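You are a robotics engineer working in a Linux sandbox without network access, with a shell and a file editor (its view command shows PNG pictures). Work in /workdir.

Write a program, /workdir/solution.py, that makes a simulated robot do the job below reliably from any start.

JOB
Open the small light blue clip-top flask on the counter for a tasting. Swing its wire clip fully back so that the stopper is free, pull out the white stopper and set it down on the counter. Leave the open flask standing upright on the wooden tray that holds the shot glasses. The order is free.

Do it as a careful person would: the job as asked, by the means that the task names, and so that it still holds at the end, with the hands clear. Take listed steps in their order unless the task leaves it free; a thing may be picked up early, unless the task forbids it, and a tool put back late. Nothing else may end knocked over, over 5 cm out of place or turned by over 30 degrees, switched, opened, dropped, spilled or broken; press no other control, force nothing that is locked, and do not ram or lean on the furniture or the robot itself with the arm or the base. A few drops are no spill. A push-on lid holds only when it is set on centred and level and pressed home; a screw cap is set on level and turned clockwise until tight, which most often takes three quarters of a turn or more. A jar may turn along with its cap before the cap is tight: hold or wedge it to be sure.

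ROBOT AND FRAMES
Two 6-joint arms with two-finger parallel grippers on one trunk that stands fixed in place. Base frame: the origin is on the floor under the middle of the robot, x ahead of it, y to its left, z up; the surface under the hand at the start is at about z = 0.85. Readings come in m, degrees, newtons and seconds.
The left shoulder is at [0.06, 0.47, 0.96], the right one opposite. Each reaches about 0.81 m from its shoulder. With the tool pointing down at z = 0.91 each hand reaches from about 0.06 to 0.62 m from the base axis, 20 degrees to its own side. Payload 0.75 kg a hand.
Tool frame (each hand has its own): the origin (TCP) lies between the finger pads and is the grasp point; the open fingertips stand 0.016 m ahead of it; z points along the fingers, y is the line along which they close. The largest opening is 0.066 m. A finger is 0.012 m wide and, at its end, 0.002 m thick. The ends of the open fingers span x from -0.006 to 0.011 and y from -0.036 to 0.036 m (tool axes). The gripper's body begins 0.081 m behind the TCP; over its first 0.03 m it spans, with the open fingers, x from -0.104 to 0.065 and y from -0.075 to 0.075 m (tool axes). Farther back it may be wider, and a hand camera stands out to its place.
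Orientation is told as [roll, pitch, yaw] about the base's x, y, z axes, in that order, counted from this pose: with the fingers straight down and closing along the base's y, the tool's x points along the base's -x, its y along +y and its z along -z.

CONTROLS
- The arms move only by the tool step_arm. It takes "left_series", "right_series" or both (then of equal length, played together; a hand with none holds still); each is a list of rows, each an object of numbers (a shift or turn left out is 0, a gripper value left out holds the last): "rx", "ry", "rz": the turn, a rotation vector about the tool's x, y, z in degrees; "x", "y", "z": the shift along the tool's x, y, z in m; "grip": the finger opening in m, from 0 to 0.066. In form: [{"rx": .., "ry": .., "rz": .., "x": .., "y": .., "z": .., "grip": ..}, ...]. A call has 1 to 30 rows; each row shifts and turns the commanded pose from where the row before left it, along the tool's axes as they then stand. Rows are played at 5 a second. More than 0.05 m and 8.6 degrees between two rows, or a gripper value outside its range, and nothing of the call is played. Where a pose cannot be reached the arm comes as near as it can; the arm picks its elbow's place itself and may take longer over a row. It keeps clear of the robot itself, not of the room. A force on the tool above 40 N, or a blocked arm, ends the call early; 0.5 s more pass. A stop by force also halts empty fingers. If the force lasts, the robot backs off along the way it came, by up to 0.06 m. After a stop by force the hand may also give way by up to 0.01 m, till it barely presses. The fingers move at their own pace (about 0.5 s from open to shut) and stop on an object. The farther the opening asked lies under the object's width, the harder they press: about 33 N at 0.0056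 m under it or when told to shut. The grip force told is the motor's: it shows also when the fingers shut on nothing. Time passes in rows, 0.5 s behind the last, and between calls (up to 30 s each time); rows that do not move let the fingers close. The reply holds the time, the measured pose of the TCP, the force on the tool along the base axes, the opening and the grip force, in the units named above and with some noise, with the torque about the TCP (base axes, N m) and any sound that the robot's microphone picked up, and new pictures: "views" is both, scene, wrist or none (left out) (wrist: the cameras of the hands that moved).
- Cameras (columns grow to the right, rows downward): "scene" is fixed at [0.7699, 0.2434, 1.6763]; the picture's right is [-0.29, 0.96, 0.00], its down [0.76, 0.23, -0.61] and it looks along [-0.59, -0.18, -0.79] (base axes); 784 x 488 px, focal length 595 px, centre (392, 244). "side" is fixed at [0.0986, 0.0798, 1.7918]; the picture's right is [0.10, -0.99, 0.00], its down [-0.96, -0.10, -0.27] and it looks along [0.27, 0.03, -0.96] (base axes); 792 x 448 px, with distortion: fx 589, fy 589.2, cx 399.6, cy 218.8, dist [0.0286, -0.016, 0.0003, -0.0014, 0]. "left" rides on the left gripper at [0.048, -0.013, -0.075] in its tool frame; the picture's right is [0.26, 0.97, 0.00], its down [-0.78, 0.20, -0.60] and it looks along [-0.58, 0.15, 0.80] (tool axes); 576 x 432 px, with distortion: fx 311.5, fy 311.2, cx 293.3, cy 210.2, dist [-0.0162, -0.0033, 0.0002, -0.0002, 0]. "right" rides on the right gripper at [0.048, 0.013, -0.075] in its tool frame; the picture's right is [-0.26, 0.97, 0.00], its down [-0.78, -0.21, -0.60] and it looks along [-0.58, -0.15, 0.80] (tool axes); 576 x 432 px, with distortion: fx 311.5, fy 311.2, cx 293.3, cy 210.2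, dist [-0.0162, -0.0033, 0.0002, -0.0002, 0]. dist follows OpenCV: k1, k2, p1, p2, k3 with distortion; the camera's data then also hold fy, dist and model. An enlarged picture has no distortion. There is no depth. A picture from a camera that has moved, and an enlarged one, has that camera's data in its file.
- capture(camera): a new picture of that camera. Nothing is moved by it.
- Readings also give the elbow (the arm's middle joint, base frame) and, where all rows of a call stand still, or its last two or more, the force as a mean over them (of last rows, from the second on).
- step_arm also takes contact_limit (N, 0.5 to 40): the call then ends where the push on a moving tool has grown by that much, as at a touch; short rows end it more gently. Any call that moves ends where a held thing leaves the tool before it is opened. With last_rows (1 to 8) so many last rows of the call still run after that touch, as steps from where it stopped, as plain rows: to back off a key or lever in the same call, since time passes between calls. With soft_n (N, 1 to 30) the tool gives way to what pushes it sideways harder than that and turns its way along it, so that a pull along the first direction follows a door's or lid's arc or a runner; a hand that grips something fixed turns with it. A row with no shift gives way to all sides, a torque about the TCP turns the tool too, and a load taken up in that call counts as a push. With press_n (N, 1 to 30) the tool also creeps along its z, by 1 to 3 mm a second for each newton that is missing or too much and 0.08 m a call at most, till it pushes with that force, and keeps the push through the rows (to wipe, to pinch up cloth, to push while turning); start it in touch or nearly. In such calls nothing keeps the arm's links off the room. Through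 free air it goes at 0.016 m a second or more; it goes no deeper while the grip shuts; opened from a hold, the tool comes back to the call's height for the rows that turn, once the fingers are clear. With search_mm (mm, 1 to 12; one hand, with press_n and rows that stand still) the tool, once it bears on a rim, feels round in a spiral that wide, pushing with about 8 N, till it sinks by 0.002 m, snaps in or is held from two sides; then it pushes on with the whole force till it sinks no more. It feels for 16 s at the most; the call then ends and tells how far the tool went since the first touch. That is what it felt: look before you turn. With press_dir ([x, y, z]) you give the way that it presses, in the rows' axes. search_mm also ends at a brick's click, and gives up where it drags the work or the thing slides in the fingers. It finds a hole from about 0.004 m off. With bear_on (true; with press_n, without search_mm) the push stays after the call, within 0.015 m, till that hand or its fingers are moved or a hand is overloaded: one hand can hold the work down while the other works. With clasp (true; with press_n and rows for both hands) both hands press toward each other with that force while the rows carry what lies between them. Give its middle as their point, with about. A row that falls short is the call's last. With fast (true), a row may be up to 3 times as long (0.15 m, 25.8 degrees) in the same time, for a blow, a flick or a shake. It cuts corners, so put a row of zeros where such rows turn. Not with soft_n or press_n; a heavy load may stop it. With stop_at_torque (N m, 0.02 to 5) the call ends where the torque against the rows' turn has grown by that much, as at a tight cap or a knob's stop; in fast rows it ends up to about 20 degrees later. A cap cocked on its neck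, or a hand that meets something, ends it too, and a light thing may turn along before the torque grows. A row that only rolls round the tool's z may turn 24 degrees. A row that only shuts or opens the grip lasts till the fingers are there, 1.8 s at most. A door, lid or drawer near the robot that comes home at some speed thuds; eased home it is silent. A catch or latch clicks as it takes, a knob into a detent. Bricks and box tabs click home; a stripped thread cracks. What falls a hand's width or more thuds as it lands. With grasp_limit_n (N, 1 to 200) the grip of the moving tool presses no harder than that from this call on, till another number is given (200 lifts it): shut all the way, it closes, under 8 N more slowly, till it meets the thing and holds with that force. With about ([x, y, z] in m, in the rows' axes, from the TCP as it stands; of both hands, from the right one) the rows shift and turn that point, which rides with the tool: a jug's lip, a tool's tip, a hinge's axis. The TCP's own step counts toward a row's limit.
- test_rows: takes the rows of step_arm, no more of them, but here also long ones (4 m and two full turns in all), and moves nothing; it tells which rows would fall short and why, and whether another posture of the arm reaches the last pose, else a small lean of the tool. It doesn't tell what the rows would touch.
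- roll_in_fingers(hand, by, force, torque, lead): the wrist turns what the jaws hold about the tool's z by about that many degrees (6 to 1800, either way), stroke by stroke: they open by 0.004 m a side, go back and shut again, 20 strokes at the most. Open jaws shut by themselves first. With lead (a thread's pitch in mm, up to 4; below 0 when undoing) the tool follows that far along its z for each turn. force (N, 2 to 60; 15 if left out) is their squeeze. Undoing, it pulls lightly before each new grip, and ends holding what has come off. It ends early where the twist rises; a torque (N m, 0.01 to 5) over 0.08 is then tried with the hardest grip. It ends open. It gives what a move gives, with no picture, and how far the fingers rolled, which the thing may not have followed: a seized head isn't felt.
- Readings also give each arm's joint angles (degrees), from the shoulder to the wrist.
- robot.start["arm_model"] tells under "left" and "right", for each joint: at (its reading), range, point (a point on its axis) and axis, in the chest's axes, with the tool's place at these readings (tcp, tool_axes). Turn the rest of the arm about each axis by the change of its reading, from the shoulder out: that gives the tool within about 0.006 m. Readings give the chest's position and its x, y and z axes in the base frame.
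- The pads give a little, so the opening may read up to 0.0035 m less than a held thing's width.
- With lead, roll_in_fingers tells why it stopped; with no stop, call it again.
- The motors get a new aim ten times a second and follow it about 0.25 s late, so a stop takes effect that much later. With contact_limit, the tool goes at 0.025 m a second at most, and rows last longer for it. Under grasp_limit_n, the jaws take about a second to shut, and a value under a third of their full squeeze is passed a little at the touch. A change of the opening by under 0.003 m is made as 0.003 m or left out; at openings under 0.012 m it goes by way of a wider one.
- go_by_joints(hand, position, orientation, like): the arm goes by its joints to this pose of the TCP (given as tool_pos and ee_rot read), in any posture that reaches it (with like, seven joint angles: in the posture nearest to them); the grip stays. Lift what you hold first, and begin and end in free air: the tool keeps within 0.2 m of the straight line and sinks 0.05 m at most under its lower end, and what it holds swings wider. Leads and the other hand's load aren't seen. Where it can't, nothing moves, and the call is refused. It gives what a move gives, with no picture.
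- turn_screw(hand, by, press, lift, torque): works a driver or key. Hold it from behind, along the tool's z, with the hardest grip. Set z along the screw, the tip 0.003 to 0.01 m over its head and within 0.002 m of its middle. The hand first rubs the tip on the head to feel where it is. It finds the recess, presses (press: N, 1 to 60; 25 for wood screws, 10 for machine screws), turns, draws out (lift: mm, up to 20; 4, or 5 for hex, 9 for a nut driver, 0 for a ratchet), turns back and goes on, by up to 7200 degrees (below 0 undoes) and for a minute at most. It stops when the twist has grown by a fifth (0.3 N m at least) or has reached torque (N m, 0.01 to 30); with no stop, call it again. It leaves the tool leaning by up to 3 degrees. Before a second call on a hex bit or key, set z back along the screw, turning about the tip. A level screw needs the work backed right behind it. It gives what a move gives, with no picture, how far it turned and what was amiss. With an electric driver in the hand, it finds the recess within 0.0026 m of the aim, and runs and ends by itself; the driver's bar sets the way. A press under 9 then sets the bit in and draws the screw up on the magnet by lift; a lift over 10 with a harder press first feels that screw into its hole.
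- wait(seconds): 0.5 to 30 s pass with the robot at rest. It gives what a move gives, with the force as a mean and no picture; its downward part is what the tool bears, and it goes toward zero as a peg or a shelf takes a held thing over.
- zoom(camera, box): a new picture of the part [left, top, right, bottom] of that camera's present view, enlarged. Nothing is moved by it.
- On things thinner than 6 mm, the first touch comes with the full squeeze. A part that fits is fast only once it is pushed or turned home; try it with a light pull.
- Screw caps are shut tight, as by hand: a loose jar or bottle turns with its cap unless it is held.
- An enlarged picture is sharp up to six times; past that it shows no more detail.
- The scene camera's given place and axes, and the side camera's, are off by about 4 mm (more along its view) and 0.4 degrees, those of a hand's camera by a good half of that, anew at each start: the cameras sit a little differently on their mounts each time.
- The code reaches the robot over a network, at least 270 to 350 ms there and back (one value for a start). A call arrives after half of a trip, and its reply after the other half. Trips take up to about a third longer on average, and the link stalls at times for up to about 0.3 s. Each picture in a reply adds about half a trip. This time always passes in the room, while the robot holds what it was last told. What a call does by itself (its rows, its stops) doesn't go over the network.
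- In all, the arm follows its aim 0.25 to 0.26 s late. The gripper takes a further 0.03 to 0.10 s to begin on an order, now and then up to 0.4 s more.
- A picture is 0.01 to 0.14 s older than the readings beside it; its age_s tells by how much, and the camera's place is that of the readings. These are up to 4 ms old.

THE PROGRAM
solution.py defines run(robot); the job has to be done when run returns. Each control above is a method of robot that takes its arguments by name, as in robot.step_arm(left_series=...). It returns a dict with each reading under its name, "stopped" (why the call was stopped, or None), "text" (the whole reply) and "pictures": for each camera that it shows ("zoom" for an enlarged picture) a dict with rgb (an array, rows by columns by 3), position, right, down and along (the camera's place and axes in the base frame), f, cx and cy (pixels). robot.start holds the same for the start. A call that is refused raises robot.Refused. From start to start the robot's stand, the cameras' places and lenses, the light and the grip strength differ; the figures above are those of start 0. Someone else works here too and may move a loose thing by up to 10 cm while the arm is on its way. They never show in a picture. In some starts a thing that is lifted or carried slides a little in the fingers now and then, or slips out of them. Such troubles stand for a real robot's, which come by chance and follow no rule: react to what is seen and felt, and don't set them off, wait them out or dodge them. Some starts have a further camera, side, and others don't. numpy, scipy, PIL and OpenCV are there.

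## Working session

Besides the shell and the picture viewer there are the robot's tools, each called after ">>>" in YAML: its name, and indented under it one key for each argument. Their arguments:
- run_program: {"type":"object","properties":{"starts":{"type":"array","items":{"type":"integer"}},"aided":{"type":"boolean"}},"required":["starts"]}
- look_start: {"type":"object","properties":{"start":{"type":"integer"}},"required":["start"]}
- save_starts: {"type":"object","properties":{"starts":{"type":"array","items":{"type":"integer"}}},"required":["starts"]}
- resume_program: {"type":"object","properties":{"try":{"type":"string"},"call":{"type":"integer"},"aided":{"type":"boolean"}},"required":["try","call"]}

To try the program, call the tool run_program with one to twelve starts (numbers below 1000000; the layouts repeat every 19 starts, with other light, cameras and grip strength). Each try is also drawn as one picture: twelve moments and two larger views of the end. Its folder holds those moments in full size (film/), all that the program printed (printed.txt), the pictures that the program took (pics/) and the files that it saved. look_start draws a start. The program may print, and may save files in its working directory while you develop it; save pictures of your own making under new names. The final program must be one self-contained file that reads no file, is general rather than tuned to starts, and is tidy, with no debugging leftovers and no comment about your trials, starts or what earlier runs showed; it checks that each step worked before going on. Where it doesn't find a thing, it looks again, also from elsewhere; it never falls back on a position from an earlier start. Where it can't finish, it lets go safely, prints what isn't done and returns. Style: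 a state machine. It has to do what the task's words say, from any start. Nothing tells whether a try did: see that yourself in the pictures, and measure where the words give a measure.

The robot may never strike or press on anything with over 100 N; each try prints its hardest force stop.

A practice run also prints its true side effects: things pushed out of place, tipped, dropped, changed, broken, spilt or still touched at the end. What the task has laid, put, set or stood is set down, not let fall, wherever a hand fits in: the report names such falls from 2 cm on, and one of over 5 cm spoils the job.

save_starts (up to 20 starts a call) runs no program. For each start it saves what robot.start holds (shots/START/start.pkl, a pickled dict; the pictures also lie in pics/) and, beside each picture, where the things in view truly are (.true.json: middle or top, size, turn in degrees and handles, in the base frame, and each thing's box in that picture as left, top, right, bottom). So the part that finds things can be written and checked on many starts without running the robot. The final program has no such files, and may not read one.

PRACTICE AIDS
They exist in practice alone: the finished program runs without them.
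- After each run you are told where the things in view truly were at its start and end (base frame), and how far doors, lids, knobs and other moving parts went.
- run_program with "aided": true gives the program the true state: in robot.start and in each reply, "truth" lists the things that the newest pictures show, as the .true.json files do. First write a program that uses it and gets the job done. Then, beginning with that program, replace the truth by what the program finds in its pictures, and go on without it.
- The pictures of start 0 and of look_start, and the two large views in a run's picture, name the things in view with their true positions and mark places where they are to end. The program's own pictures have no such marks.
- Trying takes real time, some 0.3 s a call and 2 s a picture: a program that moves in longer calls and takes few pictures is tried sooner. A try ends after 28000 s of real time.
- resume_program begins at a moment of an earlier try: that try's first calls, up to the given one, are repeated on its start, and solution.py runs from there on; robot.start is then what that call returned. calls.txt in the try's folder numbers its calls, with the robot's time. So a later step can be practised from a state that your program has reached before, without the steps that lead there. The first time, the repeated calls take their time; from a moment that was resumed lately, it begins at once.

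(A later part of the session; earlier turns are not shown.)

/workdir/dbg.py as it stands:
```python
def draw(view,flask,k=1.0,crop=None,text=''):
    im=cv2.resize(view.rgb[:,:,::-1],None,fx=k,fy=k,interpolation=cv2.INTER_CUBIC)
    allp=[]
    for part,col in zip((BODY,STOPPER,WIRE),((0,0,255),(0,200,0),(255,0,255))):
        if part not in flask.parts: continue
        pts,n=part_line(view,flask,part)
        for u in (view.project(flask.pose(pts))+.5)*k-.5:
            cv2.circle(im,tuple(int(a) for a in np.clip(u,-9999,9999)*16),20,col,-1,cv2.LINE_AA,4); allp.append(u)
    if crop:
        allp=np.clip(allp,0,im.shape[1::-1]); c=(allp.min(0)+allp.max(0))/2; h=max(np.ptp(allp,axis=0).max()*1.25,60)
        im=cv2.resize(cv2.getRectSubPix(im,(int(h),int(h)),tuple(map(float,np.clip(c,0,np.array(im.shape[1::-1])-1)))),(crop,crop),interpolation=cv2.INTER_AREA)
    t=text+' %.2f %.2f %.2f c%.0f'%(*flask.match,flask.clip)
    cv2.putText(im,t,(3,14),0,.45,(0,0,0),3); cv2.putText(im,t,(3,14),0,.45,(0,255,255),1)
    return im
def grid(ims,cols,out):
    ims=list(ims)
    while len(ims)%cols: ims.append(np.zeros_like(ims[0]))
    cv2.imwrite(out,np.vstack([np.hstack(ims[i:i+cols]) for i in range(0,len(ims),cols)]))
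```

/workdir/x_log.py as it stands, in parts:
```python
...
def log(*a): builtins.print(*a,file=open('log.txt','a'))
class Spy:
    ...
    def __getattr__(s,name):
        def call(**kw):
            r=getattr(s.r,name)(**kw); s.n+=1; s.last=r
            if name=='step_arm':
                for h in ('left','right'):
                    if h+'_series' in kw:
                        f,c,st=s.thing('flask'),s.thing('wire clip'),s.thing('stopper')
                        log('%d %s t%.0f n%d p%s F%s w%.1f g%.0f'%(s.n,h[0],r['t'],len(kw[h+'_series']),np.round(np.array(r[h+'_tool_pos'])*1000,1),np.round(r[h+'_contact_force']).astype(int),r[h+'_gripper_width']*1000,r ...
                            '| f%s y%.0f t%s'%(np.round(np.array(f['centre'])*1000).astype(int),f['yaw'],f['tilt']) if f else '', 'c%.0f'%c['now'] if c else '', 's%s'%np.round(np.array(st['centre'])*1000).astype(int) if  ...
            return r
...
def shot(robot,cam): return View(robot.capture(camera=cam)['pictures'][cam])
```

>>> run_program:
  starts: [3]
  aided: true

```text
start 3: the program ran to its end; ended at 82 s after 53 calls; force stops 0; side effects: flask blue is still touched; flask blue clip is still touched; picture: runs/009_start3/film.png
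truly, at the start (base frame, m): wire clip middle [0.39, -0.06, 0.988], turned to 0.0 degrees (shut 0.0, open 85.0); blue clip top flask middle [0.386, -0.06, 0.92], turned -90.0 degrees; wooden tray middle [0.43, 0.2, 0.881], turned -90.0 degrees; bottle stopper middle [0.39, -0.06, 0.991], turned -90.0 degrees; shot glass middle [0.39, 0.31, 0.889], turned -90.0 degrees; shot glass middle [0.49, 0.31, 0.889], turned -90.0 degrees; certificate card middle [0.53, -0.36, 0.85], its own corners [[0.499, -0.293, 0.85], [0.485, -0.419, 0.85], [0.561, -0.427, 0.85], [0.574, -0.301, 0.85]], 100% lying open
truly, at the end (base frame, m): wire clip middle [0.377, 0.168, 0.995], turned to 0.0 degrees (shut 0.0, open 85.0); blue clip top flask middle [0.389, 0.159, 0.929], turned -99.0 degrees; wooden tray middle [0.43, 0.2, 0.881], turned -90.0 degrees; bottle stopper middle [0.377, 0.169, 0.999], turned -99.0 degrees; shot glass middle [0.39, 0.31, 0.889], turned -90.0 degrees; shot glass middle [0.49, 0.31, 0.889], turned -90.0 degrees
truly, parts that move: wire clip turns from 0 (shut) to 85 (open) degrees: 0 at the start, 0 to 0.3 on the way, 0 at the end
```

```bash
cd /workdir; d=$(ls -d runs/* | tail -1); awk '/look in/{n++} n>=2' $d/log.txt | tr -s ' ' | sed -E 's/ t[0-9]+ n[0-9]+//; s/F\[[^]]*\] //g' | awk '/^ \[/{printf " %s",$0; next}{printf "\n%s",$0}'
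```

```text
 look in dtop [1.1 1.4 0.5] drot [0.1 0.4 3.2] [0.5 0.64 0.44] clip 1 top in tool [ 6.3 1.6 11.6]
36 l p[ 396.4 147.8 1020.7] w43.9 g0 | f[404 149 929] y-112 t1 c-0 s[ 408 148 1001] | R[390 152 956] w25.6 
37 l p[ 396.5 147.9 1020.1] w27.4 g16 | f[404 149 929] y-112 t1 c-0 s[ 408 148 1001] | R[391 152 956] w25.6 
38 l p[ 396.5 147.9 1020.1] w27.0 g32 | f[404 149 929] y-112 t1 c0 s[ 408 148 1001] | R[391 152 956] w25.6 
39 l p[ 396.6 147.9 1020.1] w27.0 g31 | f[404 149 929] y-112 t1 c-0 s[ 408 148 1001] | R[391 152 956] w25.6 
39 r p[390.6 152.2 955.8] w25.6 g32 | f[404 149 929] y-112 t1 c-0 s[ 408 148 1001] 
40 l p[ 396.6 147.7 1020. ] w27.0 g33 | f[404 149 929] y-112 t1 c0 s[ 408 148 1001] | R[391 152 956] w25.6 
40 r p[390.8 152.1 955.8] w25.6 g32 | f[404 149 929] y-112 t1 c0 s[ 408 148 1001]   [-0. 0. 0.] [0.65, -0.22, 5.45] [0.03, 0.04, 0.39] [5.81, -2.84, 2.65]
41 l p[ 394.8 148.4 1019.8] w27.0 g32 | f[404 149 929] y-111 t1 c0 s[ 407 149 1001] | R[390 153 956] w25.6 
41 r p[389.9 152.6 955.7] w25.6 g32 | f[404 149 929] y-111 t1 c0 s[ 407 149 1001]   [-0. 0. 0.] [-0.58, -0.12, 6.0] [-0.07, -0.17, 0.2] [13.28, -12.24, 4.64]
42 l p[ 390.1 150.9 1019.8] w27.0 g32 | f[401 150 929] y-111 t3 c0 s[ 402 151 1001] | R[387 154 956] w25.6 
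42 r p[387.2 154. 955.7] w25.6 g32 | f[401 150 929] y-111 t3 c0 s[ 402 151 1001]   [-0. -0. 0.] [-1.26, 0.15, 4.83] [-0.1, -0.21, -0.01] [14.6, -12.21, 3.69]
43 l p[ 386.4 152.5 1020.1] w27.0 g32 | f[400 151 929] y-111 t4 c0 s[ 399 153 1001] | R[385 155 956] w25.6 
43 r p[384.8 155. 955.6] w25.6 g32 | f[400 151 929] y-111 t4 c0 s[ 399 153 1001]   [ 2. -2. 0.] [-5.29, -0.97, 5.68] [-0.07, -0.38, -0.27] [15.23, -12.55, 4.33]
44 l p[ 382.4 154. 1019.9] w27.0 g32 | f[398 152 929] y-111 t6 c0 s[ 395 154 1001] | R[383 156 955] w25.6 
44 r p[382.7 155.5 955.1] w25.6 g32 | f[398 152 929] y-111 t6 c0 s[ 395 154 1001]   [ 7. -4. 0.] [-6.85, 0.37, 6.56] [-0.14, -0.47, -0.21] [16.85, -13.6, 4.39]
45 l p[ 377.6 155.5 1019.6] w27.0 g31 | f[396 152 929] y-110 t7 c0 s[ 391 156 1001] | R[380 156 955] w25.6 
45 r p[379.9 156.4 955.3] w25.6 g32 | f[396 152 929] y-110 t7 c0 s[ 391 156 1001]   [13. -7. 0.] [-14.7, -5.61, 7.43] [-0.04, -0.57, -0.22] [18.02, -15.33, 3.98]
47 l p[ 374.7 157.9 1019.1] w27.0 g31 | f[395 154 929] y-108 t9 c0 s[ 388 158 1001] | R[378 158 955] w25.6 
47 r p[378.5 157.7 955. ] w25.6 g32 | f[395 154 929] y-108 t9 c0 s[ 388 158 1001]   [ 22. -10. 0.] [-19.6, -7.32, 7.09] [-0.1, -0.68, -0.14] [19.42, -15.91, 4.43]
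48 l p[ 371.8 161.4 1018.4] w26.6 g32 | f[394 155 929] y-106 t10 c0 s[ 386 161 1000] | R[377 159 955] w25.9 
48 r p[377.3 159.4 954.7] w25.9 g33 | f[394 155 929] y-106 t10 c0 s[ 386 161 1000]   [ 31. -14. 0.] [-22.47, -5.46, 6.87] [-0.07, -0.84, -0.04] [22.1, -15.96, 3.85]
49 l p[ 366.8 164.3 1017.7] w26.6 g30 | f[392 156 929] y-104 t12 c0 s[ 382 163 1000] | R[375 161 954] w25.9 
49 r p[374.8 160.9 953.8] w25.9 g33 | f[392 156 929] y-104 t12 c0 s[ 382 163 1000]   [ 42. -20. 0.] [-27.52, -5.46, 6.34] [-0.04, -0.91, 0.03] [22.4, -15.13, 3.54]
50 l p[ 362.9 166.8 1016.8] w26.6 g30 | f[390 158 929] y-102 t14 c0 s[379 166 999] | R[373 162 953] w26.3 
50 r p[372.8 162.2 953.4] w26.3 g33 | f[390 158 929] y-102 t14 c0 s[379 166 999]   [ 54. -27. 0.] [-31.56, -2.42, 5.8] [-0.01, -1.04, 0.07] [22.31, -15.2, 3.74]
51 l p[ 359.7 170.6 1015.4] w25.9 g29 | f[389 159 929] y-99 t15 c0 s[377 169 999] | R[372 163 953] w26.6 stopped in row 4 (right hand): the arm was blocked; the commanded pose is now the measured one
51 r p[371.8 163.4 953. ] w26.6 g33 | f[389 159 929] y-99 t15 c0 s[377 169 999] stopped in row 4 (right hand): the arm was blocked; the commanded pose is now the measured one  [ 68. -35. 0.] [-36.23, -2.99, 6.28] [0.05, -0.06, 0.33] [20.91, -12.95, 3.73]
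```

```bash
cd /workdir; sed -i "s/'c%.0f'%c\['now'\]/'c%.1f'%c['now']/" x_log.py; cat > e6.py <<'EOF'
def run(robot):
    robot=Spy(robot)
    for i in range(8):
        r=robot.step_arm(left_series=[{'ry':-2.5}]*2+[{'x':0}]*2,about=[0.0313,0,0.029] if i>2 else [0.002,0,0.008]); log('   ',r['left_torque'],r['right_torque'])
        if r['stopped']: break
    shot(robot,'right'); shot(robot,'left')
EOF
cat src/a_head.py src/b_fit.py src/d_arm.py dbg.py x_log.py e6.py > solution.py
```

```text
(no output)
```

>>> resume_program:
  try: "009_start3"
  call: 38
  aided: true

```text
start 3: the program ran to its end; ended at 75 s after 10 calls; force stops 0; side effects: flask blue is still touched; flask blue clip is still touched; picture: runs/010_start3/film.png
truly, at the start (base frame, m): wire clip middle [0.39, -0.06, 0.988], turned to 0.0 degrees (shut 0.0, open 85.0); blue clip top flask middle [0.386, -0.06, 0.92], turned -90.0 degrees; wooden tray middle [0.43, 0.2, 0.881], turned -90.0 degrees; bottle stopper middle [0.39, -0.06, 0.991], turned -90.0 degrees; shot glass middle [0.39, 0.31, 0.889], turned -90.0 degrees; shot glass middle [0.49, 0.31, 0.889], turned -90.0 degrees; certificate card middle [0.53, -0.36, 0.85], its own corners [[0.499, -0.293, 0.85], [0.485, -0.419, 0.85], [0.561, -0.427, 0.85], [0.574, -0.301, 0.85]], 100% lying open
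truly, at the end (base frame, m): wire clip middle [0.405, 0.151, 0.997], turned to 0.1 degrees (shut 0.0, open 85.0); blue clip top flask middle [0.401, 0.15, 0.929], turned -111.0 degrees; wooden tray middle [0.43, 0.2, 0.881], turned -90.0 degrees; bottle stopper middle [0.405, 0.151, 1.001], turned -111.0 degrees; shot glass middle [0.39, 0.31, 0.889], turned -90.0 degrees; shot glass middle [0.49, 0.31, 0.889], turned -90.0 degrees
truly, parts that move: wire clip turns from 0 (shut) to 85 (open) degrees: 0 at the start, 0 to 0.1 on the way, 0.1 at the end
```

```bash
cd /workdir; d=$(ls -d runs/* | tail -1); cat $d/log.txt | tr -s ' ' | awk '/^ \[/{printf " %s",$0; next}{printf "\n%s",$0}'
```

```text
1 l t62 n4 p[ 399.6 146.4 1018.3] F[ 2 -6 3] w27.0 g32 | f[408 146 929] y-112 t1 c-0.0 s[ 413 146 1001] | R[395 150 956] F[3 0 4] w25.6   [0.24, 0.08, 0.56] [0.03, 0.08, 0.18]
2 l t64 n4 p[ 399. 147.4 1016.5] F[-1 -2 2] w27.0 g32 | f[409 146 929] y-112 t2 c-0.0 s[ 414 146 1001] | R[396 150 956] F[3 0 4] w25.6   [0.18, -0.01, 0.64] [0.04, 0.05, 0.22]
3 l t65 n4 p[ 398.4 148.5 1014.3] F[3 2 2] w27.0 g32 | f[409 146 929] y-112 t2 c0.0 s[ 414 146 1001] | R[396 149 956] F[2 1 5] w25.6   [0.06, 0.49, -0.16] [0.04, 0.0, 0.02]
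4 l t67 n4 p[ 396.2 150.8 1012.6] F[4 1 3] w27.0 g32 | f[408 147 929] y-112 t2 c0.0 s[ 412 147 1001] | R[394 150 956] F[1 0 4] w25.6   [0.17, 0.6, -0.13] [0.03, -0.05, -0.05]
5 l t68 n4 p[ 393.8 152.5 1011.3] F[5 0 4] w27.0 g31 | f[406 148 929] y-112 t1 c0.1 s[ 410 148 1001] | R[392 151 956] F[1 0 4] w25.6   [0.21, 0.61, -0.15] [0.03, -0.12, -0.12]
6 l t70 n4 p[ 392.5 154.2 1010.5] F[5 0 4] w27.0 g32 | f[404 149 929] y-112 t1 c0.1 s[ 408 149 1001] | R[391 152 956] F[-1 1 4] w25.6   [0.33, 0.6, 0.05] [-0.02, -0.15, -0.2]
7 l t72 n4 p[ 390.6 155.9 1009.3] F[ 6 -1 4] w27.0 g32 | f[403 150 929] y-112 t1 c0.1 s[ 407 150 1001] | R[389 153 956] F[-1 1 4] w25.6   [0.39, 0.59, 0.02] [0.01, -0.14, -0.25]
8 l t73 n4 p[ 388.8 157.2 1008. ] F[ 6 -2 4] w27.0 g32 | f[401 150 929] y-111 t1 c0.1 s[ 405 151 1001] | R[388 154 956] F[-2 1 3] w25.6   [0.41, 0.57, -0.02] [-0.01, -0.17, -0.28]
```

```bash
cd /workdir && ls && cat src/a_head.py src/b_fit.py
```

```text
dbg.py
e1.py
e2.py
e3.py
e4.py
e5.py
e6.py
lib0.py
mont.py
pics
runs
shots
solution.py
src
start0
t1.py
t2.py
t3.py
t4.py
t5.py
t6.py
t7.py
tmp
util.py
x_log.py
from dataclasses import dataclass, replace

import cv2
import numpy as np
from scipy.ndimage import gaussian_filter1d
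from scipy.spatial.transform import Rotation

MM = 0.001
UP = np.array([0.0, 0.0, 1.0])
TOOL_DOWN = np.diag([-1.0, 1.0, -1.0])
COUNTER_Z = 0.85


# ---------------------------------------------------------------- geometry

def turn(vector):
    """Rotation matrix of a rotation vector given in degrees."""
    return Rotation.from_rotvec(vector, degrees=True).as_matrix()


def turn_of(matrix):
    """Rotation vector, in degrees, of a rotation matrix."""
    return Rotation.from_matrix(matrix).as_rotvec(degrees=True)


def norm(vector):
    return float(np.linalg.norm(vector))


def wrap(angle):
    return (angle + 180.0) % 360.0 - 180.0


def heading_of(vector):
    return float(np.degrees(np.arctan2(vector[1], vector[0])))


def level(heading):
    """Horizontal unit vector with this heading."""
    return np.array([np.cos(np.radians(heading)), np.sin(np.radians(heading)), 0.0])


def aim(heading, dip):
    """Tool axes with the fingers along a heading, dipped below the horizontal, closing level."""
    return turn(heading * UP) @ turn([0.0, dip - 90.0, 0.0]) @ TOOL_DOWN


def righting(axis):
    """The least turn that makes this axis vertical."""
    normal = np.cross(axis, UP)
    return turn(normal / max(norm(normal), 1e-9) * np.degrees(np.arctan2(norm(normal), axis[2])))


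@dataclass(frozen=True)
class Pose:
    """A rigid placement: origin p and axes R."""
    p: np.ndarray
    R: np.ndarray

    def __call__(self, points):
        return np.asarray(points, float) @ self.R.T + self.p

    def __matmul__(self, other):
        return Pose(self(other.p), self.R @ other.R)

    def inverse(self):
        return Pose(-self.p @ self.R, self.R.T)

    def shifted(self, shift):
        return Pose(self.p + shift, self.R)

    def turned(self, rotation, about):
        return Pose(about + rotation @ (self.p - about), rotation @ self.R)

    def backed(self, distance):
        """The pose drawn back along its own z."""
        return self.shifted(-distance * self.R[:, 2])

    def toward(self, other, share):
        return Pose(self.p + share * (other.p - self.p),
                    self.R @ turn(share * turn_of(self.R.T @ other.R)))

    @property
    def heading(self):
        return heading_of(self.R[:, 0])

    @property
    def tilt(self):
        return float(np.degrees(np.arccos(np.clip(self.R[2, 2], -1.0, 1.0))))


def upright(x, y, z, heading):
    return Pose(np.array([x, y, z], float), turn(heading * UP))


# ---------------------------------------------------------------- pictures

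class View:
    """A picture freed of distortion, with its camera (x right, y down, z along the view)."""

    def __init__(self, picture):
        self.f = picture["f"]
        self.centre = np.array([picture["cx"], picture["cy"]]) - 0.5
        self.rgb = np.ascontiguousarray(picture["rgb"], np.uint8)
        if "dist" in picture:
            plain = np.array([[self.f, 0, self.centre[0]], [0, self.f, self.centre[1]], [0, 0, 1]])
            lens = plain.copy()
            lens[1, 1] = picture.get("fy", self.f)
            maps = cv2.initUndistortRectifyMap(lens, np.array(picture["dist"], float), None, plain,
                                               self.rgb.shape[1::-1], cv2.CV_32FC1)
            self.rgb = cv2.remap(self.rgb, *maps, cv2.INTER_CUBIC, borderMode=cv2.BORDER_REPLICATE)
        axes = np.array([picture["right"], picture["down"], picture["along"]], float).T
        self.camera = Pose(np.array(picture["position"], float), Rotation.from_matrix(axes).as_matrix())
        self.size = np.array(self.rgb.shape[1::-1])
        self.tone = np.log(self.rgb.astype(np.float32) + 25.0)

    def depth(self, points):
        return (np.asarray(points) - self.camera.p) @ self.camera.R[:, 2]

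    def project(self, points):
        local = (np.asarray(points) - self.camera.p) @ self.camera.R
        return self.centre + self.f * local[..., :2] / np.maximum(local[..., 2:], 0.01)

    def ray(self, pixel):
        direction = self.camera.R @ np.append((np.asarray(pixel) - self.centre) / self.f, 1.0)
        return direction / norm(direction)

    def at_height(self, pixel, z):
        """Where the ray through a pixel meets the level z."""
        direction = self.ray(pixel)
        return self.camera.p + direction * (z - self.camera.p[2]) / min(direction[2], -1e-3)

    def shows(self, pixels, margin=3.0):
        return np.all((pixels >= margin) & (pixels <= self.size - 1 - margin), axis=-1)


def sample(image, pixels):
    """Interpolated values of an image on a grid of pixel positions."""
    return cv2.remap(image, np.asarray(pixels, np.float32), None, cv2.INTER_LINEAR,
                     borderMode=cv2.BORDER_REPLICATE)


# ---------------------------------------------------------------- the flask's shape
# Its frame: origin under the foot, z up, y along the clip's hinge; the clip swings toward +x,
# the side that bears the red charm.

PIVOT_Z = 114.0 * MM
CLIP_RADIUS = 37.7 * MM
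CLIP_HALF_WIDTH = 13.0 * MM
CLIP_OPEN = 85.0
WIRE_RADIUS = 1.0 * MM
STOPPER_Z = 144.5 * MM
STOPPER_FOOT = 10.5 * MM
BODY, STOPPER, WIRE = range(3)


def rings(*sections):
    """Points on elliptic sections given as (z, half depth, half width) in mm."""
    around = np.linspace(0.0, 2.0 * np.pi, 48, endpoint=False)
    return MM * np.vstack([np.c_[x * np.cos(around), y * np.sin(around), np.full(48, z)]
                           for z, x, y in sections])


BODY_POINTS = rings((9.5, 11.6, 16.8), (20, 11.9, 19.7), (30, 12.1, 21.8), (40, 12.2, 23.2),
                    (50, 12.3, 24.0), (60, 12.3, 24.0), (70, 12.2, 23.1), (80, 12.1, 21.2),
                    (90, 11.9, 18.3), (100, 11.5, 14.2), (105, 11.1, 11.6), (107, 9.8, 10.0))
STOPPER_POINTS = rings((140.3, 9.8, 9.8), (147.6, 9.8, 9.8), (149.0, 8.4, 8.4))


def clip_point(angle, radius, side):
    """A point of the clip in the flask's frame; side runs from -1 to 1 across it."""
    angle = np.radians(angle)
    return np.stack(np.broadcast_arrays(radius * np.sin(angle), side * CLIP_HALF_WIDTH,
                                        PIVOT_Z + radius * np.cos(angle)), -1)


@dataclass(frozen=True)
class Flask:
    """Where the flask is, the state of its parts, and how well each part matched a picture."""
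    pose: Pose
    clip: float = 0.0
    parts: tuple = (BODY, STOPPER, WIRE)
    match: tuple = (0.0, 0.0, 0.0)

    @property
    def top(self):
        return self.pose(STOPPER_Z * UP)

    @property
    def middle(self):
        return self.pose(0.075 * UP)


def outline(view, pose, cloud, count):
    """Evenly spaced points on a convex part's silhouette, and the outward normals in the picture."""
    pixels = view.project(pose(cloud))
    hull = cv2.convexHull(pixels.astype(np.float32), returnPoints=False)[:, 0]
    after = np.roll(hull, -1)
    sight = pose.inverse()(view.camera.p) - cloud[hull]
    sight /= np.linalg.norm(sight, axis=1, keepdims=True)
    lengths = np.linalg.norm(np.cross(cloud[after] - cloud[hull], sight), axis=1) + 1e-9
    ends = np.cumsum(lengths)
    places = (np.arange(count) + 0.5) / count * ends[-1]
    edge = np.searchsorted(ends, places)
    share = ((ends[edge] - places) / lengths[edge])[:, None]
    points = share * cloud[hull[edge]] + (1.0 - share) * cloud[after[edge]]
    return points, normals_of(pixels[after[edge]] - pixels[hull[edge]])


def normals_of(tangents):
    return tangents[:, ::-1] * [1.0, -1.0] / (np.linalg.norm(tangents, axis=1, keepdims=True) + 1e-9)


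def wire_line(view, flask):
    """Points on the middle of the clip's wire, leaving out stretches that are seen end-on."""
    radii = np.linspace(0.012, CLIP_RADIUS - 0.003, 14)
    stretches = (clip_point(flask.clip, radii, -1.0), clip_point(flask.clip, radii, 1.0),
                 clip_point(flask.clip, CLIP_RADIUS, np.linspace(-0.8, 0.8, 16)))
    points, normals = [], []
    for line in stretches:
        ends = flask.pose(line[[0, -1]])
        run = np.diff(view.project(ends), axis=0)
        if norm(run) * view.depth(ends[0]) / view.f > 0.25 * norm(ends[1] - ends[0]):
            points.append(line)
            normals.append(np.repeat(normals_of(run), len(line), axis=0))
    return np.vstack(points), np.vstack(normals)


def part_line(view, flask, part):
    if part == WIRE:
        return wire_line(view, flask)
    return outline(view, flask.pose, *((BODY_POINTS, 110) if part == BODY else (STOPPER_POINTS, 48)))


def edge_evidence(view, places, normals, part, reach):
    """How much the picture looks like this part's edge, from 0 to 1, along each normal.

    Gives the offsets (m), the evidence for each place and offset, and pixels per metre.
    """
    scale = view.f / np.maximum(view.depth(places), 0.02)
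    step = WIRE_RADIUS / 6.0
    pad = 18
    offsets = step * np.arange(-int(reach / step) - pad, int(reach / step) + pad + 1)
    across = normals * scale[:, None]
    along = across[:, ::-1] * [1.0, -1.0]
    grid = view.project(places)[:, None] + offsets[:, None] * across[:, None]
    tone = np.mean([sample(view.tone, grid + side * MM * along[:, None])
                    for side in (-0.8, -0.4, 0.0, 0.4, 0.8)], axis=0)
    blur = max(0.35 * MM if part == BODY else 0.2 * MM, 0.7 / np.median(scale)) / step
    slope = gaussian_filter1d(tone, blur, axis=1, order=1) * blur * 2.5
    if part == BODY:
        rise = np.maximum(slope[..., 0] - slope[..., 1], 0.0)
        evidence = rise ** 2 / (rise ** 2 + 0.09 ** 2)
    else:
        colour = slope - slope.mean(axis=2, keepdims=True)
        power = (slope ** 2).mean(axis=2) + 6.0 * (colour ** 2).mean(axis=2)
        nearby = gaussian_filter1d(power, 2.5 * blur, axis=1)
        evidence = power / (power + 0.5 * nearby + 0.06 ** 2)
        if part == WIRE:
            evidence = np.roll(evidence, 6, axis=1) * np.roll(evidence, -6, axis=1) * greyness(tone, 4.0) ** 0.5
        else:
            evidence *= np.roll(greyness(tone, 3.0), 7, axis=1) * np.roll(smoothness(power, blur), 10, axis=1)
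    evidence *= view.shows(grid)
    return offsets[pad:-pad], evidence[:, pad:-pad], scale


def greyness(tone, blur):
    tone = gaussian_filter1d(tone, blur, axis=1)
    return 1.0 / (1.0 + (np.ptp(tone, axis=2) / 0.4) ** 4)


def smoothness(power, blur):
    return 0.4 + 0.6 / (1.0 + gaussian_filter1d(power, max(2.0, blur), axis=1) / 0.06 ** 2)


def varied(flask, change, about):
    """The flask shifted (mm) and turned (degrees) about a point, with its clip swung on (degrees)."""
    pose = flask.pose.turned(turn(change[3:6]), about).shifted(change[:3] * MM)
    return replace(flask, pose=pose, clip=flask.clip + change[6])


def matched(views, flask):
    """The flask with the mean evidence that the views give for each part."""
    match = []
    for part in (BODY, STOPPER, WIRE):
        found = [np.zeros(3)]
        for view in views:
            points, normals = part_line(view, flask, part)
            places = flask.pose(points)
            evidence = edge_evidence(view, places, normals, part, 0.6 * MM if part == BODY else 0.35 * MM)[1]
            found.append(evidence.max(axis=1)[view.shows(view.project(places))])
        match.append(float(np.concatenate(found).mean()))
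    return replace(flask, match=tuple(match))


def fit_flask(views, guess, spread, blurs=(2.5, 2.0, 1.5, 1.0, 0.8, 0.6, 0.5, 0.4)):
    """Draws the model onto the edges in the views.

    spread is the guess's uncertainty, in the terms of varied(); blurs are the search widths in mm.
    """
    about = guess.pose(0.1 * UP)
    change = np.zeros(7)
    prior = np.diag(1.0 / np.maximum(spread, 1e-3) ** 2)
    for blur in blurs:
        flask = varied(guess, change, about)
        hinge, pivot = flask.pose.R[:, 1], flask.pose(PIVOT_Z * UP)
        slopes, evidences, noises = [], [], []
        for view in views:
            for part in flask.parts:
                points, normals = part_line(view, flask, part)
                places = flask.pose(points)
                offsets, evidence, scale = edge_evidence(view, places, normals, part, 3.5 * blur * MM)
                arms = places - about - change[:3] * MM
                motions = ([np.tile(axis * MM, (len(places), 1)) for axis in np.eye(3)]
                           + [np.radians(np.cross(axis, arms)) for axis in np.eye(3)]
                           + [np.radians(np.cross(hinge, places - pivot)) * (part == WIRE)])
                moved = view.project(places + 0.1 * np.array(motions)) - view.project(places)
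                slopes.append((10.0 * (moved * normals).sum(axis=2) / scale / MM).T)
                evidences.append(evidence ** 3)
                noises.append(np.hypot(1.6 if part == BODY else 0.7, 2.0 / scale / MM))
        slope, evidence, noise = np.vstack(slopes), np.vstack(evidences), np.concatenate(noises)
        step = np.zeros(7)
        for _ in range(5):
            weight = evidence * np.exp(-0.5 * ((offsets / MM - (slope @ step)[:, None]) / blur) ** 2)
            total = weight.sum(axis=1)
            wanted = weight @ offsets / MM / (total + 1e-9)
            weighted = slope.T * total / (total + 0.15) / (noise ** 2 + (2.0 * blur) ** 2)
            step = np.linalg.solve(weighted @ slope + prior, weighted @ wanted - prior @ change)
        change = change + step
    return matched(views, varied(guess, change, about))


def blueness(view):
    """How much each pixel has the flask's light blue, from 0 to 1."""
    red, green, blue = np.moveaxis(cv2.GaussianBlur(view.tone, (0, 0), 0.8), 2, 0)
    return (np.clip((green - red - 0.02) / 0.06, 0, 1)
            * np.clip((1.2 * (green - red) + 0.07 - (blue - green)) / 0.05, 0, 1)
            * np.clip((0.36 - (blue - green)) / 0.06, 0, 1) * np.clip((blue - green + 0.04) / 0.04, 0, 1))


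def slid_onto_blue(view, guess, reach):
    """The guess shifted across the view, by up to reach, to where the body covers the most blue."""
    scale = view.f / view.depth(guess.middle)
    shrink = min(1.0, 1.2 / MM / scale)
    blue = cv2.resize(2.0 * blueness(view) - 1.0, None, fx=shrink, fy=shrink, interpolation=cv2.INTER_AREA)
    pad = int(reach * scale * shrink)
    hull = cv2.convexHull((view.project(guess.pose(BODY_POINTS)) * shrink + pad).astype(np.int32))
    pattern = np.zeros(np.add(blue.shape, 2 * pad), np.float32)
    cv2.fillConvexPoly(pattern, hull, 1.0)
    rim = cv2.dilate(pattern, np.ones((11, 11), np.uint8)) - pattern
    score = (cv2.matchTemplate(pattern, blue + 0.4, cv2.TM_CCORR)
             - cv2.matchTemplate(rim, blue + 1.0, cv2.TM_CCORR))
    shift = (pad - np.array(cv2.minMaxLoc(score)[3])) / shrink / scale
    return replace(guess, pose=guess.pose.shifted(view.camera.R[:, :2] @ shift))
```

```bash
cd /workdir && cat src/d_arm.py dbg.py x_log.py e5.py e6.py
```

```text
# ---------------------------------------------------------------- arms

class Trouble(Exception):
    """A step did not work."""


class Chain:
    """Kinematics of one arm, from the robot's own description."""

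    def __init__(self, start, side):
        model = start["arm_model"][side]
        chest = np.array(start["chest position"])
        self.rest = np.array(model["at"])
        self.limits = np.array(model["range"]).T
        self.points = np.array(model["point"]) + chest
        self.axes = np.array(model["axis"])
        self.shoulder = self.points[1]
        self.tool = Pose(np.array(model["tcp"]) + chest,
                         Rotation.from_matrix(np.array(model["tool_axes"]).T).as_matrix())

    def forward(self, joints):
        """The tool's pose and Jacobian."""
        link = Pose(np.zeros(3), np.eye(3))
        points, axes = [], []
        for rotation, point, axis in zip(turn(self.axes * (joints - self.rest)[:, None]), self.points, self.axes):
            points.append(link(point))
            axes.append(link.R @ axis)
            link = link @ Pose(point - rotation @ point, rotation)
        tool = link @ self.tool
        return tool, np.hstack([np.cross(axes, tool.p - np.array(points)), axes]).T

    def pose(self, joints):
        return self.forward(joints)[0]

    def solve(self, goal, joints):
        """Joint angles for a pose, sought from the given ones, and what is left of the distance."""
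        weights = np.array([1.0, 1.0, 1.0, 0.2, 0.2, 0.2])
        for _ in range(60):
            tool, jacobian = self.forward(joints)
            miss = np.append(goal.p - tool.p, np.radians(turn_of(goal.R @ tool.R.T))) * weights
            if norm(miss) < 3e-5:
                break
            jacobian = jacobian * weights[:, None]
            damping = np.eye(6) * (1e-5 + 0.1 * miss @ miss)
            step = np.degrees(jacobian.T @ np.linalg.solve(jacobian @ jacobian.T + damping, miss))
            joints = np.clip(joints + step * min(1.0, 20.0 / np.abs(step).max()), *self.limits)
        return joints, norm(miss)


class Arm:
    """One arm. Poses are in the terms of its own readings; commands make up for sag and friction."""

    SAG = np.array([0.0, -0.9, 0.0, -0.35, -0.1, -0.1, 0.0])
    FRICTION = np.array([0.13, 1.0, 0.0, 0.42, 0.15, 0.18, 0.16])

    def __init__(self, robot, side):
        self.robot, self.side = robot, side
        self.chain = Chain(robot.start, side)
        self.read(robot.start)
        self.command = self.pose.turned(righting(-self.pose.R[:, 2]), self.chain.shoulder)
        self.goal, self.goal_joints = self.pose, self.joints
        self.sag, self.way = self.SAG.copy(), np.zeros(7)
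        self.misreading = np.zeros(7)

    def read(self, reply):
        rotation = Rotation.from_euler("xyz", reply[self.side + "_ee_rot"], degrees=True)
        self.pose = Pose(np.array(reply[self.side + "_tool_pos"]), rotation.as_matrix() @ TOOL_DOWN)
        self.joints = self.chain.solve(self.pose, np.array(reply[self.side + "_joint angles"]))[0]
        self.opening = reply[self.side + "_gripper_width"]

    def play(self, rows, **options):
        reply = self.robot.step_arm(**{self.side + "_series": rows}, **options)
        self.read(reply)
        if reply["stopped"]:
            self.command = self.chain.pose(self.joints + self.sag)
            self.goal, self.goal_joints, self.way = self.pose, self.joints, np.zeros(7)
            raise Trouble(f"the {self.side} arm was stopped: {reply['stopped']}")

    def follow(self, path):
        """Plays a list of joint angles, one row each."""
        rows = []
        for joints in path:
            self.way = np.clip(self.way + (joints - self.goal_joints) / 0.03, -1.0, 1.0)
            self.goal_joints = joints
            start, end = self.command, self.chain.pose(joints + self.sag + self.FRICTION * self.way)
            parts = 1 + int(max(norm(end.p - start.p) / 0.048, norm(turn_of(start.R.T @ end.R)) / 8.4))
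            for part in range(parts):
                command = start.toward(end, (part + 1) / parts)
                step = self.command.inverse() @ command
                rows.append(dict(zip(("x", "y", "z", "rx", "ry", "rz"), [*step.p.tolist(), *turn_of(step.R).tolist()])))
                self.command = command
        self.goal = self.chain.pose(self.goal_joints)
        rows.append({"x": 0.0})
        for first in range(0, len(rows), 30):
            self.play(rows[first:first + 30])

    def line(self, goals, speed):
        """Joint angles along straight lines from the present goal through these poses."""
        path, start, joints = [], self.goal, self.goal_joints
        for goal in goals:
            count = 1 + int(max(norm(goal.p - start.p), 0.003 * norm(turn_of(start.R.T @ goal.R))) / (0.2 * speed))
            for index in range(count):
                joints, miss = self.chain.solve(start.toward(goal, (index + 1) / count), joints)
                if miss > 0.003:
                    raise Trouble(f"the {self.side} arm does not reach {np.round(goal.p, 2)}")
                path.append(joints)
            start = goal
        return path

    def push(self, *goals, speed=0.03):
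        """Moves on from the last goal, with no correction: for work in contact."""
        self.follow(self.line(goals, speed))

    def move(self, *goals, speed=0.08, within=None):
        """Moves through free air, and makes up what is missing until the tool is that near."""
        for _ in range(4):
            self.goal, self.goal_joints = self.pose, self.joints
            self.push(*goals, speed=speed)
            self.learn_sag()
            goals = goals[-1:]
            if within is None or norm(self.pose.p - self.goal.p) < within:
                break

    def learn_sag(self):
        self.sag += np.clip(self.goal_joints - self.joints, -0.8, 0.8)

    def grip(self, opening, force=200.0):
        self.play([{"grip": float(opening)}, {"x": 0.0}], grasp_limit_n=force)


def draw(view,flask,k=1.0,crop=None,text=''):
    im=cv2.resize(view.rgb[:,:,::-1],None,fx=k,fy=k,interpolation=cv2.INTER_CUBIC)
    allp=[]
    for part,col in zip((BODY,STOPPER,WIRE),((0,0,255),(0,200,0),(255,0,255))):
        if part not in flask.parts: continue
        pts,n=part_line(view,flask,part)
        for u in (view.project(flask.pose(pts))+.5)*k-.5:
            cv2.circle(im,tuple(int(a) for a in np.clip(u,-9999,9999)*16),20,col,-1,cv2.LINE_AA,4); allp.append(u)
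    if crop:
        allp=np.clip(allp,0,im.shape[1::-1]); c=(allp.min(0)+allp.max(0))/2; h=max(np.ptp(allp,axis=0).max()*1.25,60)
        im=cv2.resize(cv2.getRectSubPix(im,(int(h),int(h)),tuple(map(float,np.clip(c,0,np.array(im.shape[1::-1])-1)))),(crop,crop),interpolation=cv2.INTER_AREA)
    t=text+' %.2f %.2f %.2f c%.0f'%(*flask.match,flask.clip)
    cv2.putText(im,t,(3,14),0,.45,(0,0,0),3); cv2.putText(im,t,(3,14),0,.45,(0,255,255),1)
    return im
def grid(ims,cols,out):
    ims=list(ims)
    while len(ims)%cols: ims.append(np.zeros_like(ims[0]))
    cv2.imwrite(out,np.vstack([np.hstack(ims[i:i+cols]) for i in range(0,len(ims),cols)]))
import pickle, builtins
np.set_printoptions(suppress=True,linewidth=200,precision=4)
def log(*a): builtins.print(*a,file=open('log.txt','a'))
class Spy:
    def __init__(s,robot): s.r=robot; s.start=robot.start; s.Refused=robot.Refused; s.n=0; s.last=robot.start; s.rec=[]
    def thing(s,name):
        for t in s.last.get('truth',[]):
            if name in t['name']: return t
    def __getattr__(s,name):
        def call(**kw):
            r=getattr(s.r,name)(**kw); s.n+=1; s.last=r
            if name=='step_arm':
                for h in ('left','right'):
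                    if h+'_series' in kw:
                        f,c,st=s.thing('flask'),s.thing('wire clip'),s.thing('stopper')
                        log('%d %s t%.0f n%d p%s F%s w%.1f g%.0f'%(s.n,h[0],r['t'],len(kw[h+'_series']),np.round(np.array(r[h+'_tool_pos'])*1000,1),np.round(r[h+'_contact_force']).astype(int),r[h+'_gripper_width']*1000,r[h+'_grasp_force']),
                            '| f%s y%.0f t%s'%(np.round(np.array(f['centre'])*1000).astype(int),f['yaw'],f['tilt']) if f else '', 'c%.1f'%c['now'] if c else '', 's%s'%np.round(np.array(st['centre'])*1000).astype(int) if st else '', ('| R%s F%s w%.1f'%(np.round(np.array(r['right_tool_pos'])*1000).astype(int),np.round(r['right_contact_force']).astype(int),r['right_gripper_width']*1000) if h=='left' else ''), r['stopped'] or '', *[l for l in r['text'].split('\n') if 'sound' in l or 'heard' in l])
            return r
        return call
def zoom_on(robot,cam,view,X,half):
    h=min(half*view.f/view.depth(X),view.size[1]/2); c=np.clip(view.project(X),h,view.size-h)
    return View(robot.zoom(camera=cam,box=[int(v) for v in (*(c-h),*(c+h))])['pictures']['zoom'])
def shot(robot,cam): return View(robot.capture(camera=cam)['pictures'][cam])
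def look(A,guess,spread,reach=0,tag=''):
    v=shot(A.robot,A.side); rng=np.random.default_rng(0); spread=np.array(spread,float)
    g=slid_onto_blue(v,guess,reach) if reach else guess
    c=[]
    for i in range(6):
        h=varied(g,rng.normal(size=7)*spread*0.6*(i>0),g.middle)
        if reach: h=slid_onto_blue(v,h,0.03)
        c.append(fit_flask([v],h,spread))
    f=max(c,key=lambda f:sum(f.match))
    z=zoom_on(A.robot,A.side,v,f.pose([0,0,.13]),0.035); f=fit_flask([v,z],f,spread,(1.5,1,.7,.5,.4))
    cv2.imwrite('look%03d.png'%A.robot.n,draw(v,f,2,450,tag))
    t=A.pose.inverse()@f.pose
    log('   look',tag,'dtop',np.round((f.top-guess.top)*1000,1),'drot',np.round(turn_of(f.pose.R@guess.pose.R.T),1),np.round(f.match,2),'clip %.0f'%f.clip,'top in tool',np.round(A.pose.inverse()(f.top)*1000,1))
    return f
def run(robot):
    robot=Spy(robot); L,R=Arm(robot,'left'),Arm(robot,'right'); scene=View(robot.start['pictures']['scene'])
    b=robot.thing('wire clip')['pivot']; tray=np.array(robot.thing('tray')['centre'])
    f=Flask(upright(b[0],b[1],.85,180))
    L.move(Pose(np.array([0.33,0.3,1.12]),aim(-30,60)))
    G=Pose(np.array([0,0.005,.097]),aim(-90,20))
    g=f.pose@G.shifted([0,.095,-.01])
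    R.move(g.shifted([0,0,.14]),g)
    f=look(R,f,[10,10,10,4,4,6,1],0.06,'far')
    R.move(f.pose@G.shifted([0,.05,0]))
    f=look(R,f,[3,3,3,2,2,4,1],0,'near')
    R.move(f.pose@G,within=.0015,speed=0.05)
    f=look(R,f,[3,3,3,2,2,4,1],0,'in')
    R.move(f.pose@G,within=.0015,speed=0.05)
    R.grip(0,8); R.grip(0)
    f=look(R,f,[3,3,3,2,2,4,1],0,'held'); held=R.pose.inverse()@f.pose
    zoom_on(robot,'scene',scene,f.middle,.11)
    spot=tray+[-.03,-.05,0]; hd=heading_of(spot-R.chain.shoulder)+12+90
    P=Pose(np.array([spot[0],spot[1],f.pose.p[2]+.009]),turn((hd-f.pose.heading)*UP)@f.pose.R)
    R.move(R.pose.shifted([0,0,.02])); R.move(R.pose.shifted([0,0,.08]))
    R.move(P.shifted([0,0,.09])@held.inverse()); log(R.joints)
    R.move(P.shifted([0,0,.012])@held.inverse())
    for i in range(14):
        R.push(R.goal.shifted([0,0,-.004])); log('   lag',np.round((R.pose.p-R.goal.p)*1000,1),robot.thing('flask')['foot_top_z'])
        if R.pose.p[2]-R.goal.p[2]>0.003: break
    zoom_on(robot,'scene',scene,P([0,0,.07]),.11)
    t=robot.thing('flask'); b=robot.thing('wire clip')['pivot']; f=Flask(upright(b[0],b[1],b[2]-.114,t['yaw']-90))
    C=Pose(np.array([0.005,0,.157]),aim(180,35)); L.grip(.044)
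    L.move(f.pose@C.shifted([.07,0,.03]),f.pose@C.shifted([.07,0,0])); log(L.joints)
    f=look(L,f,[10,10,10,4,4,6,1],0.06,'far')
    L.move(f.pose@C.shifted([.03,0,0]))
    f=look(L,f,[3,3,3,2,2,4,1],0,'near')
    L.move(f.pose@C,within=.0015,speed=.05)
    f=look(L,f,[3,3,3,2,2,4,1],0,'in')
    L.move(f.pose@C,within=.0015,speed=.05)
    L.grip(0,15); L.grip(0)
    def raw(dl,dr):
        rows={}
        for A,d in ((L,dl),(R,dr)):
            rows[A.side+'_series']=[dict(zip('xyz',(A.command.R.T@d/2).tolist()))]*2+[{'x':0}]*2; A.command=A.command.shifted(d)
        r=robot.step_arm(**rows); L.read(r); R.read(r); return r
    home=R.pose.p.copy(); raw(0*UP,-0.004*UP); c0=R.command
    for i in range(30):
        a=robot.thing('wire clip')['now']
        if a>84 or robot.thing('flask')['tilt']>18: break
        t=f.pose.R@[np.cos(np.radians(a+12)),0,-np.sin(np.radians(a+12))]
        r=raw(t*.005,(home-R.pose.p)*[1,1,0]*0.8); log('      ',np.round((R.command.p-c0.p)*1000),r['right_mean force'],r['right_torque'],r['left_mean force'])
        if r['stopped']: break
        if i%6==5: shot(robot,'right')
    shot(robot,'right'); zoom_on(robot,'scene',scene,P([0,0,.1]),.11)
    if a<80: return
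    raw(0*UP,c0.p-R.command.p)
    L.grip(.044)
    S=Pose(np.array([0.005,0,.158]),aim(180,35))
    L.move(f.pose@S.shifted([.03,0,0]),f.pose@S)
    f=look(L,replace(f,clip=robot.thing('wire clip')['now']),[3,3,3,2,2,4,5],0.02,'stopper')
    L.move(f.pose@S,within=.0015,speed=.05)
    L.grip(0,8); L.grip(0)
    zoom_on(robot,'scene',scene,P([0,0,.12]),.07); shot(robot,'right'); shot(robot,'left')
    for i in range(6): L.push(L.goal.shifted(f.pose.R[:,2]*.005))
    zoom_on(robot,'scene',scene,P([0,0,.12]),.11)
def run(robot):
    robot=Spy(robot)
    for i in range(8):
        r=robot.step_arm(left_series=[{'ry':-2.5}]*2+[{'x':0}]*2,about=[0.0313,0,0.029] if i>2 else [0.002,0,0.008]); log('   ',r['left_torque'],r['right_torque'])
        if r['stopped']: break
    shot(robot,'right'); shot(robot,'left')
```

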